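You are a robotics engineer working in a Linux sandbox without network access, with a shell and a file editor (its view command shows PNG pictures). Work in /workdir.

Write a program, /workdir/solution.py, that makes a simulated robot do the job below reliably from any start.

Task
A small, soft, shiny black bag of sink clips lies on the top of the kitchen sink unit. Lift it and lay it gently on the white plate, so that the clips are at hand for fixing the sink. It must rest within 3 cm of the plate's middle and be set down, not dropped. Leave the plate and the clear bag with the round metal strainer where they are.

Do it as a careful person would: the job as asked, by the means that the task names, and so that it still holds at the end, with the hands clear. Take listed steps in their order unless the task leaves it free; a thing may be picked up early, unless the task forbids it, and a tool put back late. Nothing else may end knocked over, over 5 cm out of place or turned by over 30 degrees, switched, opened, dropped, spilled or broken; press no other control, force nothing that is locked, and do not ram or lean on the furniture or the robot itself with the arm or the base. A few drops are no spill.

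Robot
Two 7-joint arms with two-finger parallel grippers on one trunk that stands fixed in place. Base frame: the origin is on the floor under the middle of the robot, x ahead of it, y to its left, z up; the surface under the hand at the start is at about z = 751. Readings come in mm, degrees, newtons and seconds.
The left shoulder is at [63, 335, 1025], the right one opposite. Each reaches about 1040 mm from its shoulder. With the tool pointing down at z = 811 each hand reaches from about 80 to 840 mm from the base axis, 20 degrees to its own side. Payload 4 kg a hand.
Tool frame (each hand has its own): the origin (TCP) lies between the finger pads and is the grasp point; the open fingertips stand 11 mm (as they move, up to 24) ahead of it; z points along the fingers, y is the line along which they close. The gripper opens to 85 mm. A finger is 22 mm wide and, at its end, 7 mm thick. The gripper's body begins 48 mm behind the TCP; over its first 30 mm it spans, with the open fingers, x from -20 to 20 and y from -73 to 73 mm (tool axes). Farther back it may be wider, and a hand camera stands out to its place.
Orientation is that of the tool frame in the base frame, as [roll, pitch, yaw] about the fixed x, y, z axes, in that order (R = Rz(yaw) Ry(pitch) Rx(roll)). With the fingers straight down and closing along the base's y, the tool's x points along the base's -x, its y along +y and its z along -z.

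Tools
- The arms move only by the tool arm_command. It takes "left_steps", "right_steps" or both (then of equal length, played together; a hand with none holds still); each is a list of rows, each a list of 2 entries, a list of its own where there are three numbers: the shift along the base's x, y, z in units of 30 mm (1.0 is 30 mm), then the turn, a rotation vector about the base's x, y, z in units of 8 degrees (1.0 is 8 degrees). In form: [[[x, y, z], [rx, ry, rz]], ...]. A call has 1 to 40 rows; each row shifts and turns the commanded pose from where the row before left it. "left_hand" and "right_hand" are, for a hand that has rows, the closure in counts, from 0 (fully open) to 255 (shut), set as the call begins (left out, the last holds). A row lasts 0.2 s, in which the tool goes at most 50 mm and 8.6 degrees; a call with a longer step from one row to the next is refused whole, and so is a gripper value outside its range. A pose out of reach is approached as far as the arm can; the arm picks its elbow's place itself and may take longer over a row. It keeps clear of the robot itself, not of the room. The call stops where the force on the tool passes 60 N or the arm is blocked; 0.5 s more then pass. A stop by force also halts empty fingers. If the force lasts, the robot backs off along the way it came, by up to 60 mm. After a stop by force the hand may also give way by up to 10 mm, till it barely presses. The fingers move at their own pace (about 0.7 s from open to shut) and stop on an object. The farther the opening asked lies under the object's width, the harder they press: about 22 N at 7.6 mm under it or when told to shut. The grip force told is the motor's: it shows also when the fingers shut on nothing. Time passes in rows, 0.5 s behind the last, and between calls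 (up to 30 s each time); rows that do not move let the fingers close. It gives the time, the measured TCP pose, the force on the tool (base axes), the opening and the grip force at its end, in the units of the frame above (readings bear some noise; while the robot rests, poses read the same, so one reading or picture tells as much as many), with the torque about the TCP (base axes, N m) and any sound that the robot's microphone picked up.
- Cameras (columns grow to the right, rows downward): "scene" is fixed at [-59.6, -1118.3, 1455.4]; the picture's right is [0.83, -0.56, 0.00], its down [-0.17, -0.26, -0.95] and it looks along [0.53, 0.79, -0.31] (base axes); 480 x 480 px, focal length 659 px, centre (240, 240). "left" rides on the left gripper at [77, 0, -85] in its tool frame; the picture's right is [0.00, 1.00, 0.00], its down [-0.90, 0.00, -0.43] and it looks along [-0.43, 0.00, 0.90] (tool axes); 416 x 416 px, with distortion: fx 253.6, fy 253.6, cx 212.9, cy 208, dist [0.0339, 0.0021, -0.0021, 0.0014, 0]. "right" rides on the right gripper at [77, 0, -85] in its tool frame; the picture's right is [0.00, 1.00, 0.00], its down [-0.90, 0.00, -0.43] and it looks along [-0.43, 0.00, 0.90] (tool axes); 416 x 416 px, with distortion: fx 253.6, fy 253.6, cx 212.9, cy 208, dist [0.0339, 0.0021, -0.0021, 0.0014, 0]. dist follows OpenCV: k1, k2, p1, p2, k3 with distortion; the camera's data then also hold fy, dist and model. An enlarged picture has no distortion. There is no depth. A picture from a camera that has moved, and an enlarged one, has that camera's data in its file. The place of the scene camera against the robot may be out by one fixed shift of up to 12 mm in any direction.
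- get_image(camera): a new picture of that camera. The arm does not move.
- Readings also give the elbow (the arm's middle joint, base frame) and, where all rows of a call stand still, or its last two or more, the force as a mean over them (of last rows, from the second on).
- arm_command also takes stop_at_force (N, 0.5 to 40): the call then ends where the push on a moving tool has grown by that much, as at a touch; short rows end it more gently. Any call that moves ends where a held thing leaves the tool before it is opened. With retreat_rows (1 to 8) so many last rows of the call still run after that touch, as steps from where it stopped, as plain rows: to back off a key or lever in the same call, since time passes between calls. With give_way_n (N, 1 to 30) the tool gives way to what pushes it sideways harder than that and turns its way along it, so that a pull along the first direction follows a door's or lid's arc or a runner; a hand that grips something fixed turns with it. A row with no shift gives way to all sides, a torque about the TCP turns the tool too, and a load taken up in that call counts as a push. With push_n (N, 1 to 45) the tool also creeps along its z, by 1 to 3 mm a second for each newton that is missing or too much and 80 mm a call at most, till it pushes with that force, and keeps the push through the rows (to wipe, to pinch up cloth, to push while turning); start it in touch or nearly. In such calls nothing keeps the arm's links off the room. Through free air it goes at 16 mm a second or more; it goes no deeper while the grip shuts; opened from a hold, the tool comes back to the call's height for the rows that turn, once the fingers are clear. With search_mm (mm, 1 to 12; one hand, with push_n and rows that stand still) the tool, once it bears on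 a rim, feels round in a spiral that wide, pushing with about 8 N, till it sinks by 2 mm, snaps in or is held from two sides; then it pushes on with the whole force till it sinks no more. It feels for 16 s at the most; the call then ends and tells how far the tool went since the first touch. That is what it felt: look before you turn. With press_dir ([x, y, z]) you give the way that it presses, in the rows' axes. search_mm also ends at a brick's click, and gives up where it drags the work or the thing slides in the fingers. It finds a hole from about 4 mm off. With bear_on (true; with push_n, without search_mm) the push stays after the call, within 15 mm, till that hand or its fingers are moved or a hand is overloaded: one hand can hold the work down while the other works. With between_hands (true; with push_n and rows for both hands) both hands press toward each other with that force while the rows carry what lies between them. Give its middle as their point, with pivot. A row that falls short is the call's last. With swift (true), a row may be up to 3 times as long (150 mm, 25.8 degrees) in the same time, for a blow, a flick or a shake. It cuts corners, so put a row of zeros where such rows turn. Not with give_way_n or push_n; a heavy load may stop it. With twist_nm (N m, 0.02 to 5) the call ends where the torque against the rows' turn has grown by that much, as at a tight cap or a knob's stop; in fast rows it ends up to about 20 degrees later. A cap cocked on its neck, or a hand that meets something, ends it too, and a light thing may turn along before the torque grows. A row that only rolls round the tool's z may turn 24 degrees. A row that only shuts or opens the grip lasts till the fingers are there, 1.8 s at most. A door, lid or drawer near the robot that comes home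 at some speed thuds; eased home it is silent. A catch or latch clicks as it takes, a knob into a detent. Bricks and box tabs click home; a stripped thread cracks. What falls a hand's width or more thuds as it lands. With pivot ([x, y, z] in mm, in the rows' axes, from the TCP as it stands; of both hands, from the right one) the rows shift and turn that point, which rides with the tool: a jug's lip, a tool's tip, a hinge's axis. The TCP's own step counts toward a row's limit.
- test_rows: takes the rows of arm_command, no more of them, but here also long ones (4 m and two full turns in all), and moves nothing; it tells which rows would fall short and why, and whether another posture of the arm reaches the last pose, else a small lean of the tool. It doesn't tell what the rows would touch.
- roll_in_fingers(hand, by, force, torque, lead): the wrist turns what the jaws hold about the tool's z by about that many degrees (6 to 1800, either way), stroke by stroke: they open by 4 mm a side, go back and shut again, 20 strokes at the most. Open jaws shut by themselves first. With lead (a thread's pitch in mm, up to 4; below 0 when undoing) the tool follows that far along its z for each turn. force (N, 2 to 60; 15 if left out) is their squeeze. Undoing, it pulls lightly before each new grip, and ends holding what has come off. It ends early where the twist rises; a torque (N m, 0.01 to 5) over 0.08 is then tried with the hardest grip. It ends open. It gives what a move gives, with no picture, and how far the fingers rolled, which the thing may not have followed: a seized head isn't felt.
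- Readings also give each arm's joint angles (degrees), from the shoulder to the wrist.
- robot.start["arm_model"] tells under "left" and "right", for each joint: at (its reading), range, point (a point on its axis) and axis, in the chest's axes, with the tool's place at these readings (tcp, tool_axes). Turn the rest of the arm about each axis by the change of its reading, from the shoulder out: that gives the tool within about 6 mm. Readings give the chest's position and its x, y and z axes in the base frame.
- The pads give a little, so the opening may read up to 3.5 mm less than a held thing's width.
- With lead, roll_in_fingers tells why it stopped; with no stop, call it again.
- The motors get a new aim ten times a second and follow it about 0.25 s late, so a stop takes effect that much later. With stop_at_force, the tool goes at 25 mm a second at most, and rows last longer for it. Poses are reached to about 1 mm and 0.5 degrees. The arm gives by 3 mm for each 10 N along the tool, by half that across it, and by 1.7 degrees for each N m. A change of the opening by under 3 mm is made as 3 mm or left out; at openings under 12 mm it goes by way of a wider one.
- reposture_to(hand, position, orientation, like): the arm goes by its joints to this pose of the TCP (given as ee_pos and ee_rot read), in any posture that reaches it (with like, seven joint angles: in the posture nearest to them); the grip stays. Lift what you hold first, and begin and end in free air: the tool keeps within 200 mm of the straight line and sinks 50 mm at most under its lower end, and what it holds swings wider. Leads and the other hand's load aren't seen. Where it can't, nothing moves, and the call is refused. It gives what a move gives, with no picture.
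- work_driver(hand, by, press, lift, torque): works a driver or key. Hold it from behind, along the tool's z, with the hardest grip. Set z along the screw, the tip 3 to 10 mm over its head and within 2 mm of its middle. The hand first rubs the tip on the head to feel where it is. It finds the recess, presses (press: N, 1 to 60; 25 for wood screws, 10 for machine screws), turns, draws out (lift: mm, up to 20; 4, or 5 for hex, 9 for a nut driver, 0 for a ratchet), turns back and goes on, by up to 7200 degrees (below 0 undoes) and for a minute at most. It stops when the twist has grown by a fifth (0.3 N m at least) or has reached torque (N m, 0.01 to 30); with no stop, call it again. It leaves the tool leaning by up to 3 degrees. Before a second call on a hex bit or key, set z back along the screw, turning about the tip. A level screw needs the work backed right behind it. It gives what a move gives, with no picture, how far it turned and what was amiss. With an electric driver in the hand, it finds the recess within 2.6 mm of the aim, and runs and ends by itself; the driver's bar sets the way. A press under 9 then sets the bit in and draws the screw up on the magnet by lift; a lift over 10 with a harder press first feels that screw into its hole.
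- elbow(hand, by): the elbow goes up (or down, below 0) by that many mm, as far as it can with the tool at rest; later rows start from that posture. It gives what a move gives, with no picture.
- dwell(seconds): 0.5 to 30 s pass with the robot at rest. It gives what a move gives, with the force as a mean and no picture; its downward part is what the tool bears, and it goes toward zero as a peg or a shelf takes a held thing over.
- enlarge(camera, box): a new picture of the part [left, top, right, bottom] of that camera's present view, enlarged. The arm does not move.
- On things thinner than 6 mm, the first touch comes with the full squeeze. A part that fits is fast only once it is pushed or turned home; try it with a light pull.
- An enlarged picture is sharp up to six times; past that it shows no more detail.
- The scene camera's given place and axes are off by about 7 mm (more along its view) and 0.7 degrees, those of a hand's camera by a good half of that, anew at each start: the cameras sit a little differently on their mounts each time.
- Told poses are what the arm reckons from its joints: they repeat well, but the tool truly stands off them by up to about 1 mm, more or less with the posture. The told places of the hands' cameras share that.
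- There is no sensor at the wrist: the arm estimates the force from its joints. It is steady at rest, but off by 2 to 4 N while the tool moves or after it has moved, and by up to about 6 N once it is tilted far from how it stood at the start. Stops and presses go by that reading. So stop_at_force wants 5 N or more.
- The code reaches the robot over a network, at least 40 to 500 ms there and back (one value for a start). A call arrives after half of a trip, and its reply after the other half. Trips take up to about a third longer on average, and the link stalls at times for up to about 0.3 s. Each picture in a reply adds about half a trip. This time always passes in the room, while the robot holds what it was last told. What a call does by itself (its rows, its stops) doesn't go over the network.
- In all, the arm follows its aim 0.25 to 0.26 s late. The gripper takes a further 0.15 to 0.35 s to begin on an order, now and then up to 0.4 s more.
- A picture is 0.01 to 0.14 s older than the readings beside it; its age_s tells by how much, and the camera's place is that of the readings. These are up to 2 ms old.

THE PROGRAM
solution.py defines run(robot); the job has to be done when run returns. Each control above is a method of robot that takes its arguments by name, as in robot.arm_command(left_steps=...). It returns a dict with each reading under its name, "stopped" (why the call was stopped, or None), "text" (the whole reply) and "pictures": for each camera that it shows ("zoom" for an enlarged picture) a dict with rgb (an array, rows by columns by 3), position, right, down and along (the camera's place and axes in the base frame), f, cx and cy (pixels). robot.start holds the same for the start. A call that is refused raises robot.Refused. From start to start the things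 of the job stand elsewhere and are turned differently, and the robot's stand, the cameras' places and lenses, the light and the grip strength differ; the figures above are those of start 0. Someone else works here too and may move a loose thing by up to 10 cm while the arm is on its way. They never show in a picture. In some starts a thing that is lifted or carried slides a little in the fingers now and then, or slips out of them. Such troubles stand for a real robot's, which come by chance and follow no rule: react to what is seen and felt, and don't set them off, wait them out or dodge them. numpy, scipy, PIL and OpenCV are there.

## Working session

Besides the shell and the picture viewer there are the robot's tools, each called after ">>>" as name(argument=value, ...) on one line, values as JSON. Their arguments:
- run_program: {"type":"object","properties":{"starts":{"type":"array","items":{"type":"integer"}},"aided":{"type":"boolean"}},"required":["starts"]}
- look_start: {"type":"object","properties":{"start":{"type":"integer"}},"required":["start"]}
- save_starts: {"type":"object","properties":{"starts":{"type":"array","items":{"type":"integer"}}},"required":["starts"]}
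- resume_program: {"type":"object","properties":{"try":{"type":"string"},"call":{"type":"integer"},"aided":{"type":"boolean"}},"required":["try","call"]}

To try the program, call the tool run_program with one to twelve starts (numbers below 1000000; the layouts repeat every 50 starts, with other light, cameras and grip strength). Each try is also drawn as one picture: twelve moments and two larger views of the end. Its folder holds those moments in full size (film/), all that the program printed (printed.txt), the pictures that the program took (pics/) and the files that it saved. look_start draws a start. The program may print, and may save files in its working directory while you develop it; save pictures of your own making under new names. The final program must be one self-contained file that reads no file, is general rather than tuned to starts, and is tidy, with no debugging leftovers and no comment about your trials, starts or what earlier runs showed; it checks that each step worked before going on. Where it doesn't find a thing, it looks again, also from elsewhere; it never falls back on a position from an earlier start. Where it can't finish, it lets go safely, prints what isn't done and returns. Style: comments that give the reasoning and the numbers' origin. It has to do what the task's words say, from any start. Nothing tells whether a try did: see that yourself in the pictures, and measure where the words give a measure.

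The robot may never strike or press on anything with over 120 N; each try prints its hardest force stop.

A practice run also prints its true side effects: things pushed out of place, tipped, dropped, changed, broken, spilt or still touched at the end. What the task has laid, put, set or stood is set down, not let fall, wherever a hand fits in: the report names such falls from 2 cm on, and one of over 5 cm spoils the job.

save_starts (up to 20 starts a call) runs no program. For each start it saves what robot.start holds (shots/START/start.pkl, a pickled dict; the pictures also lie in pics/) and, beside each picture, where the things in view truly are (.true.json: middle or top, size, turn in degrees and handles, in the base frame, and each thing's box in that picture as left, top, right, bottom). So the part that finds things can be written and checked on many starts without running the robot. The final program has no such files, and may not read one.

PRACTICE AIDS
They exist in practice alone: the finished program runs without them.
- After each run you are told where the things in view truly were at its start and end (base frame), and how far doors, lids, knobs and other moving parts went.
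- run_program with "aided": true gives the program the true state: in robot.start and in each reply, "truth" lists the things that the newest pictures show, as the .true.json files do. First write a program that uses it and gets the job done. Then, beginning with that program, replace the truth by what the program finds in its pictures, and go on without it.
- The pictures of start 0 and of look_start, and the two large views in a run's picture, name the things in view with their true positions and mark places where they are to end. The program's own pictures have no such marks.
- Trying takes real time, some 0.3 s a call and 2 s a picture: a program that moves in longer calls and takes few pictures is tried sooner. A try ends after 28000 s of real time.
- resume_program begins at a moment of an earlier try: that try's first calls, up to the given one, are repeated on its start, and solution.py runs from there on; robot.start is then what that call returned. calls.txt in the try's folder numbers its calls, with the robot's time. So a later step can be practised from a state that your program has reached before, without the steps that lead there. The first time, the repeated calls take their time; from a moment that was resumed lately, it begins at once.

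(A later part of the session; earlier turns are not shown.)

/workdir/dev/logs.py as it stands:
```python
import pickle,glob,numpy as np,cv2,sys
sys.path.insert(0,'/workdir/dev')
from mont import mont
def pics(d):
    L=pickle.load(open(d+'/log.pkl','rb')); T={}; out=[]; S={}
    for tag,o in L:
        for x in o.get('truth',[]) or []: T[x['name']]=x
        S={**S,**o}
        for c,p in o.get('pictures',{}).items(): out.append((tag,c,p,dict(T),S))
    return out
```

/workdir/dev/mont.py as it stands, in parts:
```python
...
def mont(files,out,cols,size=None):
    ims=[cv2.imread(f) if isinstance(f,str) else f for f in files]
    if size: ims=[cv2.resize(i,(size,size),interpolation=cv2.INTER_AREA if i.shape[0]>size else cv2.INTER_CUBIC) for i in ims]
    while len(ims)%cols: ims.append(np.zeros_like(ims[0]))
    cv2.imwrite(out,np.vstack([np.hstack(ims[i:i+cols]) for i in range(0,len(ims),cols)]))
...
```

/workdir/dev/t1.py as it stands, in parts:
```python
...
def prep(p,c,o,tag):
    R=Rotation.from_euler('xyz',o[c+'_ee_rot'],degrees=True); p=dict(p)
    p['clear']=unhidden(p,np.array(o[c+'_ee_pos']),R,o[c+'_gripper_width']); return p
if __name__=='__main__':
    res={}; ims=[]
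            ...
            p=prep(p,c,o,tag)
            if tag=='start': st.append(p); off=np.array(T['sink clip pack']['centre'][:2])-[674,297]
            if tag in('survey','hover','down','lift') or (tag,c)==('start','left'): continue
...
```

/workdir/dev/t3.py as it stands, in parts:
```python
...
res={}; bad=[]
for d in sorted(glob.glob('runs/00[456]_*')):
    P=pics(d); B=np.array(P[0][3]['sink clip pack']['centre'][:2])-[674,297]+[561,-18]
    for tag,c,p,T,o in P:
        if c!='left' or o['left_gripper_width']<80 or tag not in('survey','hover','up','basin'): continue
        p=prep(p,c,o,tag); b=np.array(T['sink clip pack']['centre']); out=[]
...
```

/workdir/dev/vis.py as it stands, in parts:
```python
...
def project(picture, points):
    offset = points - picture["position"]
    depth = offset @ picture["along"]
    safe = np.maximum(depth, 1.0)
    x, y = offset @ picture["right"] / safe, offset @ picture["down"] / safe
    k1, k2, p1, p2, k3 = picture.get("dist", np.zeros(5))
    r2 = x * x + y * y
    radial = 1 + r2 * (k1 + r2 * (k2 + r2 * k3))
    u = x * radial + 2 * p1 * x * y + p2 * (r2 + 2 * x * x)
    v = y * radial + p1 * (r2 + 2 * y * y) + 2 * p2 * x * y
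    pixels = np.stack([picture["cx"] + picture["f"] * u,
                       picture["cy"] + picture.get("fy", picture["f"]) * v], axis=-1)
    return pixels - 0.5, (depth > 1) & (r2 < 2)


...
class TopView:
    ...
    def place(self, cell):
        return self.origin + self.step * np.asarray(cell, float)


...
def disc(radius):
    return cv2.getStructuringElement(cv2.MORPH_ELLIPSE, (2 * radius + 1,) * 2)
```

View /workdir/dev/m1.png

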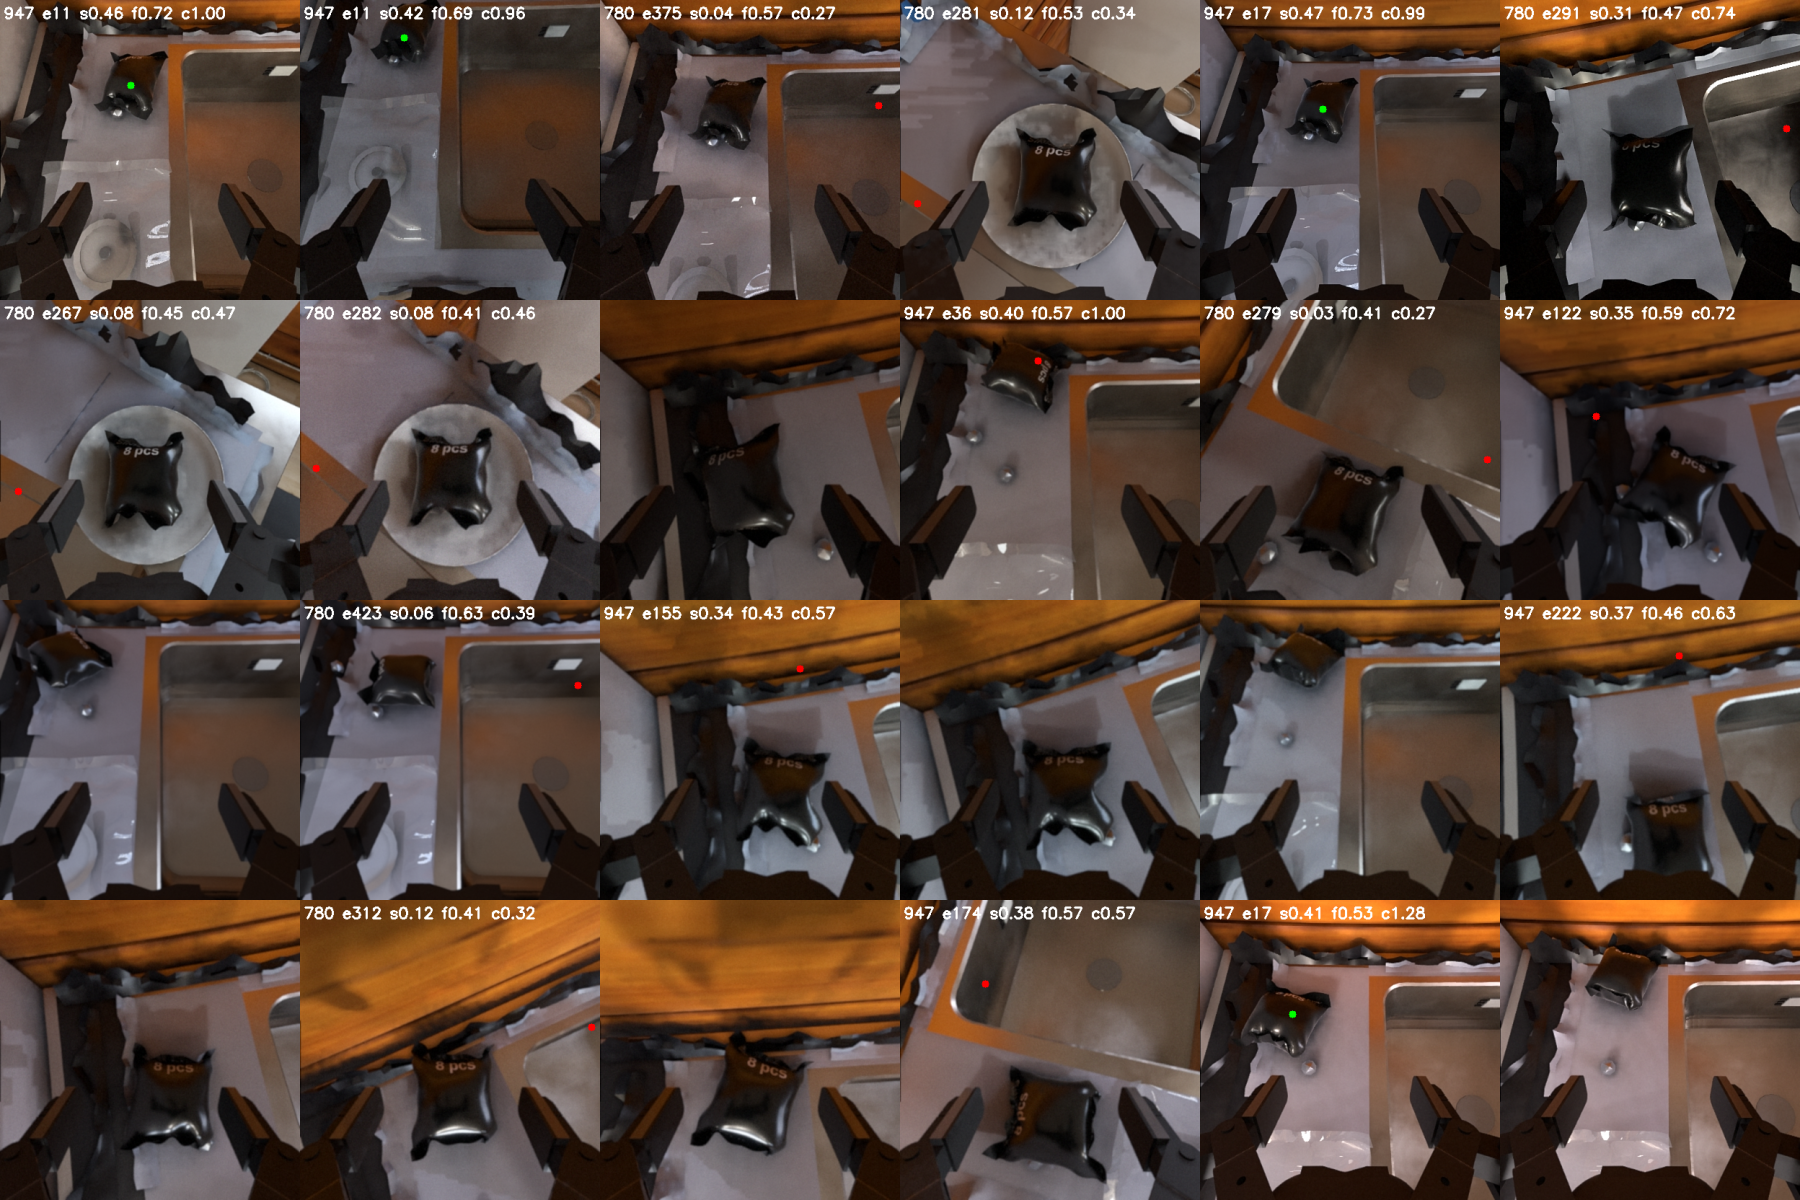

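```bash
cd /workdir; cat > dev/t4.py <<'E'
from t1 import *
import sys
LO,SPAN,OPEN=[float(a) for a in sys.argv[1:4]] if len(sys.argv)>3 else (.35,.4,8)
def bag_filter(yaw,step):
    half=round(76/step); x,y=np.mgrid[-half:half+1,-half:half+1]*step
    c,s=np.cos(np.radians(yaw)),np.sin(np.radians(yaw))
    out=np.maximum(abs(c*x+s*y)-46,abs(c*y-s*x)-39)
    body,band=np.clip(.5-out/8,0,1),np.clip(1-abs(out-10)/12,0,1)
    return (body/body.sum()-band/band.sum()).astype(np.float32)
def fit2(p,B,floor,dbg=False):
    z=floor+30
    v=TopView(p,z,B,(380,600),step=2.5)
    cam=p['position']; k=(cam[2]-floor)/(cam[2]-z)
    x,y=cam[0]+(v.x-cam[0])*k-B[0],cam[1]+(v.y-cam[1])*k-B[1]
    m=np.maximum(abs(x),abs(y))
    if floor>900: plain=(m>225)&(x>-270)&(x<240)&(y<405)&(y>-470)
    else:
        k=(cam[2]-917)/(cam[2]-z); xr,yr=cam[0]+(v.x-cam[0])*k-B[0],cam[1]+(v.y-cam[1])*k-B[1]
        plain=(m<210)&(np.maximum(abs(xr),abs(yr))<215)
    plain&=v.valid
    if plain.sum()*v.step**2<12000: return None
    shade=cv2.GaussianBlur(np.log(v.rgb[...,1]+10),(0,0),1.)
    shade=cv2.morphologyEx(shade,cv2.MORPH_OPEN,disc(round(OPEN/v.step)))
    ref=np.percentile(shade[plain],65)
    dark=np.clip((ref-shade-LO)/SPAN,0,1)
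    dark=np.where(plain,dark,np.where(v.valid,np.minimum(dark,.5),.4)).astype(np.float32)
    yaws=range(-90,90,5)
    M=np.array([cv2.filter2D(dark,-1,bag_filter(a,v.step)) for a in yaws])
    i,*cell=np.unravel_index(np.argmax(M),M.shape)
    if dbg: return dark
    return v.place(cell),yaws[i],M.max()
if __name__=='__main__':
  res={}; bad=[]
  for d in sorted(glob.glob('runs/00[456]_*')):
    P=pics(d); B=np.array(P[0][3]['sink clip pack']['centre'][:2])-[674,297]+[561,-18]
    for tag,c,p,T,o in P:
        if c!='left' or o['left_gripper_width']<80 or tag not in('survey','hover','up','basin'): continue
        p=prep(p,c,o,tag); b=np.array(T['sink clip pack']['centre'])
        uv,ok=project(p,b); vis=ok and 30<uv[0]<386 and 30<uv[1]<386 and cv2.erode(p['clear'],disc(20))[int(uv[1]),int(uv[0])]
        out=[(r,z) for z in (917,751) for r in [fit2(p,B,z)] if r]
        for r,z in out:
            e=r[0]-b[:2]; good=np.linalg.norm(e)<35 and abs(z+30-b[2])<50
            res.setdefault((d[5:8],tag,z,'T' if good else 'F'),[]).append([np.linalg.norm(e),*e,r[2],r[1]])
            if (good and (r[2]<.35 or np.linalg.norm(e)>18)) or (not good and r[2]>.35):
                im=p['rgb'][...,::-1].copy(); u,_=project(p,np.r_[r[0],z+30]); cv2.circle(im,tuple(u.astype(int)),5,(0,255,0) if good else (0,0,255),-1); cv2.putText(im,'%d e%.0f f%.2f'%(z,np.linalg.norm(e),r[2]),(5,25),0,.7,(255,255,255),2); bad.append(im)
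        if vis and not any(np.linalg.norm(r[0]-b[:2])<35 for r,z in out): print('missed',d,tag,b,[(r,z) for r,z in out]); bad.append(p['rgb'][...,::-1].copy())
  np.set_printoptions(suppress=True,precision=2,linewidth=200)
  for k,v in sorted(res.items()): v=np.array(v); print(k,len(v),'min',v.min(0),'max',v.max(0))
  print(len(bad)); mont(bad[::max(1,len(bad)//24)][:24],'dev/m1.png',6,300)
E
time python3 dev/t4.py
```

```text
missed runs/006_start102 survey [653. 397. 953.] [((array([671. , 159.5]), 75, np.float32(0.2882015)), 917), ((array([556.,  97.]), -65, np.float32(0.23256655)), 751)]
missed runs/006_start102 hover [653. 397. 953.] []
('004', 'hover', 751, 'F') 12 min [ 267.51  264.5  -280.      0.31  -90.  ] max [385.18 264.5  -40.     0.4    0.  ]
('004', 'hover', 917, 'T') 12 min [  2.    -5.5   -5.     0.77 -15.  ] max [  6.73   4.5    2.5    0.87 -10.  ]
('004', 'survey', 751, 'F') 12 min [ 104.72 -163.   -390.      0.23  -85.  ] max [406.46 167.   282.5    0.32  85.  ]
('004', 'survey', 917, 'T') 12 min [  5.5  -33.   -10.     0.66 -15.  ] max [33.09  4.5   2.5   0.72 80.  ]
('004', 'up', 917, 'T') 12 min [  5.83 -10.5    4.5    0.67 -75.  ] max [22.15  4.5  19.5   0.8  35.  ]
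('005', 'hover', 751, 'F') 12 min [ 267.89   34.5  -297.5     0.31  -90.  ] max [379.76 264.5  -42.5    0.43   0.  ]
('005', 'hover', 917, 'T') 12 min [  0.5   -5.5   -7.5    0.76 -15.  ] max [  7.52   4.5    2.5    0.86 -10.  ]
('005', 'survey', 751, 'F') 12 min [  88.63 -165.5  -330.      0.22  -75.  ] max [342.18 149.5  105.     0.29  85.  ]
('005', 'survey', 917, 'T') 12 min [  3.2  -23.    -7.5    0.67 -15.  ] max [23.14  2.    5.    0.76 80.  ]
('005', 'up', 751, 'F') 1 min [ 334.41  157.5  -295.      0.32    0.  ] max [ 334.41  157.5  -295.      0.32    0.  ]
('005', 'up', 751, 'T') 2 min [  4.72 -15.     2.5    0.6  -15.  ] max [15.81  4.    5.    0.65 60.  ]
('005', 'up', 917, 'F') 2 min [ 88.67  57.5  -67.5    0.26 -25.  ] max [ 91.22  64.   -65.     0.33 -25.  ]
('005', 'up', 917, 'T') 10 min [  4.3   -7.5    0.     0.66 -65.  ] max [15.44  8.   13.5   0.78 35.  ]
('006', 'basin', 751, 'F') 21 min [  43.29 -202.   -590.      0.22  -90.  ] max [591.13 218.5  -25.5    0.31  85.  ]
('006', 'basin', 751, 'T') 9 min [  1.41  -5.   -31.     0.34 -60.  ] max [31.58 15.   27.    0.81 60.  ]
('006', 'basin', 917, 'F') 7 min [  31.04   -0.5  -502.5     0.23  -90.  ] max [507.77 225.   229.5    0.35  85.  ]
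('006', 'basin', 917, 'T') 4 min [ 24.05   6.   -27.5    0.2   -5.  ] max [ 28.81  18.   -22.5    0.28  20.  ]
('006', 'hover', 751, 'F') 21 min [  29.47 -173.   -438.      0.22  -90.  ] max [440.74 269.    60.     0.37  80.  ]
('006', 'hover', 917, 'T') 29 min [  0.5   -6.5   -8.     0.46 -90.  ] max [21.19 20.    7.    0.82 80.  ]
('006', 'survey', 751, 'F') 30 min [  67.68 -167.5  -471.5     0.23  -90.  ] max [482.2 264.5 282.5   0.3  85. ]
('006', 'survey', 917, 'F') 1 min [ 238.18   18.   -237.5     0.29   75.  ] max [ 238.18   18.   -237.5     0.29   75.  ]
('006', 'survey', 917, 'T') 29 min [  3.2  -23.   -30.     0.48 -80.  ] max [31.95 19.    7.    0.83 80.  ]
('006', 'up', 751, 'F') 22 min [  40.35  -72.5  -630.      0.22  -90.  ] max [710.96 329.5   78.     0.36  85.  ]
('006', 'up', 751, 'T') 2 min [  3.81  -2.5   -5.5    0.71 -35.  ] max [ 6.04 -1.5  -3.5   0.82 60.  ]
('006', 'up', 917, 'F') 5 min [  33.09   -2.5  -522.5     0.23  -90.  ] max [551.39 227.   -17.5    0.35  -5.  ]
('006', 'up', 917, 'T') 24 min [  1.    -6.5  -15.     0.34 -40.  ] max [34.44 34.   18.    0.83 85.  ]
53
real	1m27.355s
user	1m25.017s
sys	0m1.852s
```

View /workdir/dev/m1.png

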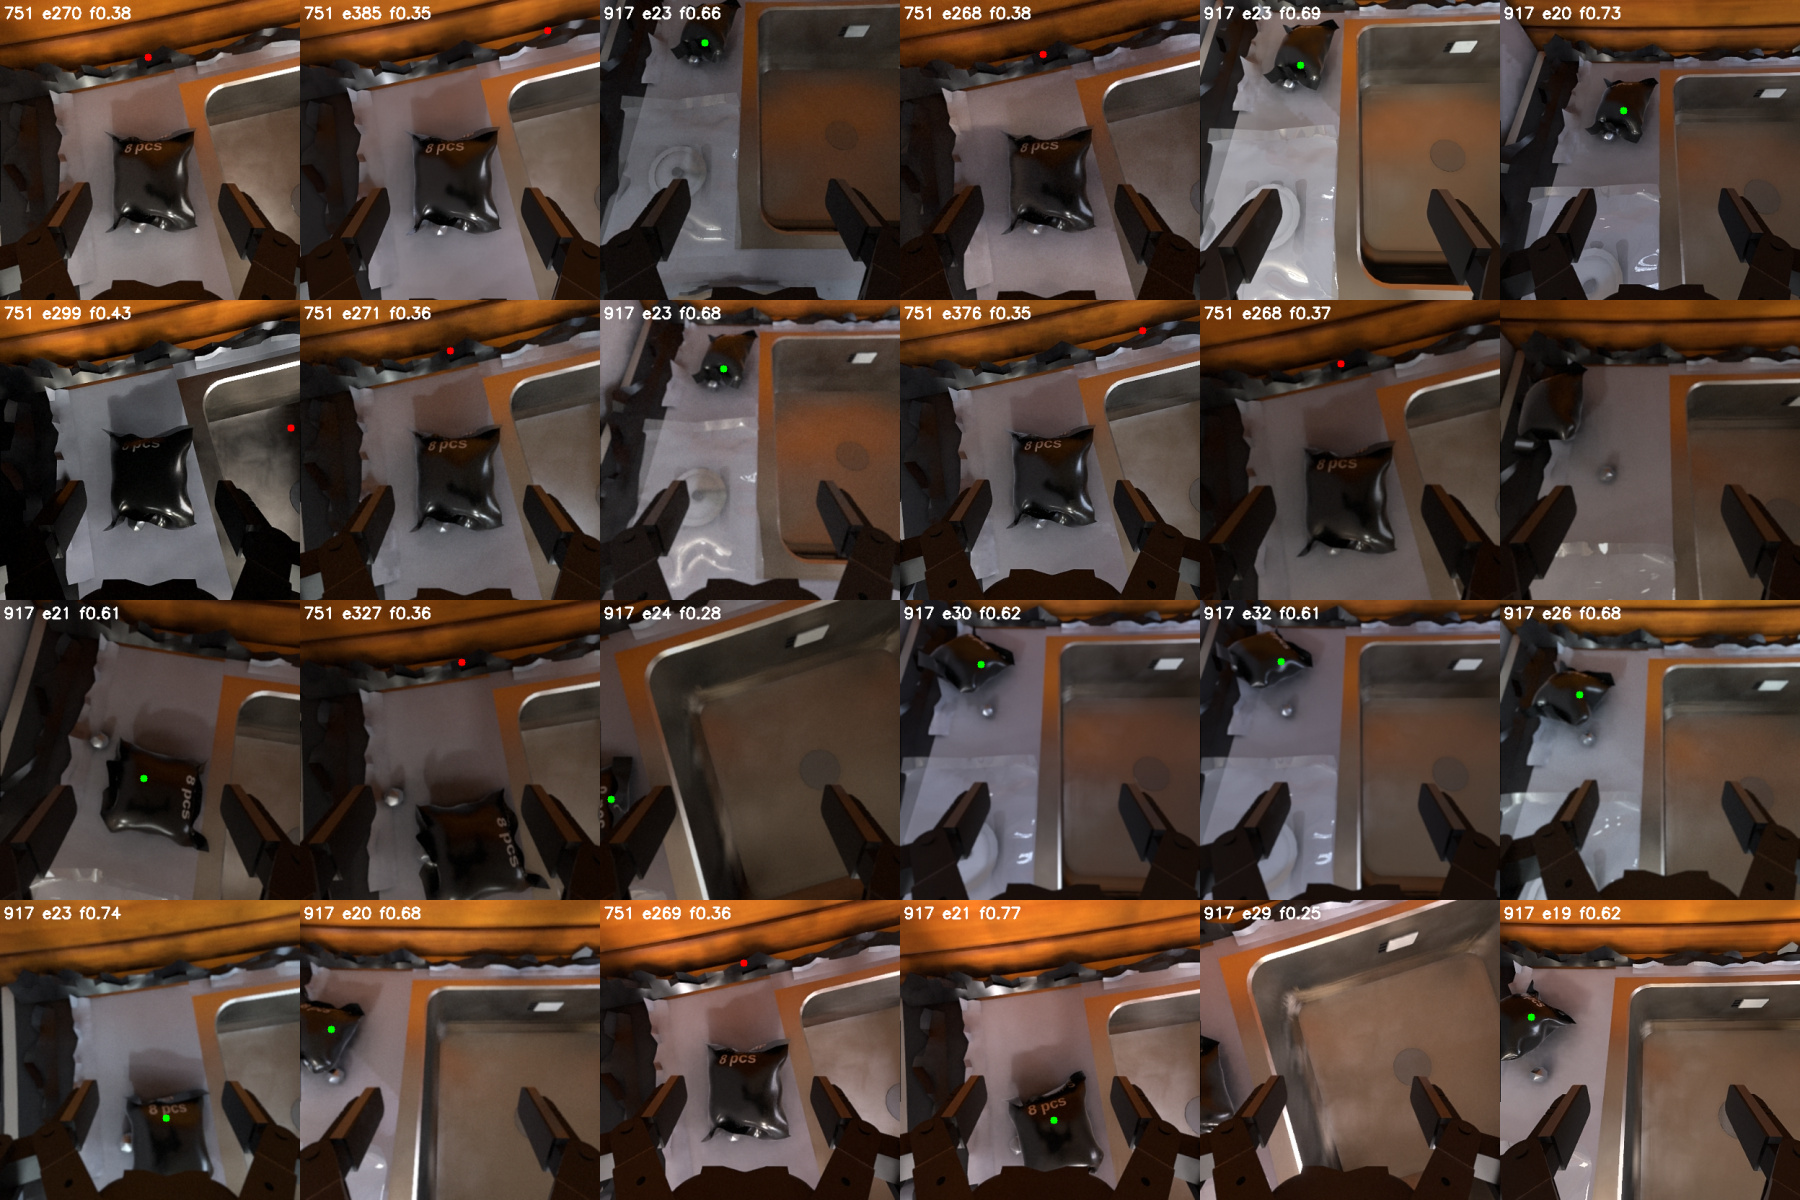

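```bash
cd /workdir; cat > dev/t5.py <<'E'
from t4 import *
ims=[]
for d in sorted(glob.glob('runs/00[45]_*'))[:24:2]:
    P=pics(d); B=np.array(P[0][3]['sink clip pack']['centre'][:2])-[674,297]+[561,-18]
    for tag,c,p,T,o in P:
        if c!='left' or tag not in('survey','hover','up'): continue
        p=prep(p,c,o,tag); b=np.array(T['sink clip pack']['centre'])
        dk=fit2(p,B,917,True); r=fit2(p,B,917)
        if dk is None: continue
        org=B-[380,600]; c0=(b[:2]-org)/2.5
        im=cv2.getRectSubPix(dk,(81,81),(c0[1],c0[0])); im=cv2.cvtColor((255-255*cv2.resize(im,(200,200))).astype('uint8'),cv2.COLOR_GRAY2BGR)
        e=(r[0]-b[:2])+100
        cv2.circle(im,(100,100),3,(0,255,0),-1); cv2.polylines(im,[cv2.boxPoints(((e[1],e[0]),(78,92),-r[1])).astype(int)],True,(0,0,255))
        ims.append(im[::-1,::-1].copy())
mont(ims,'dev/m1.png',9)
E
python3 dev/t5.py
```

```text
(no output)
```

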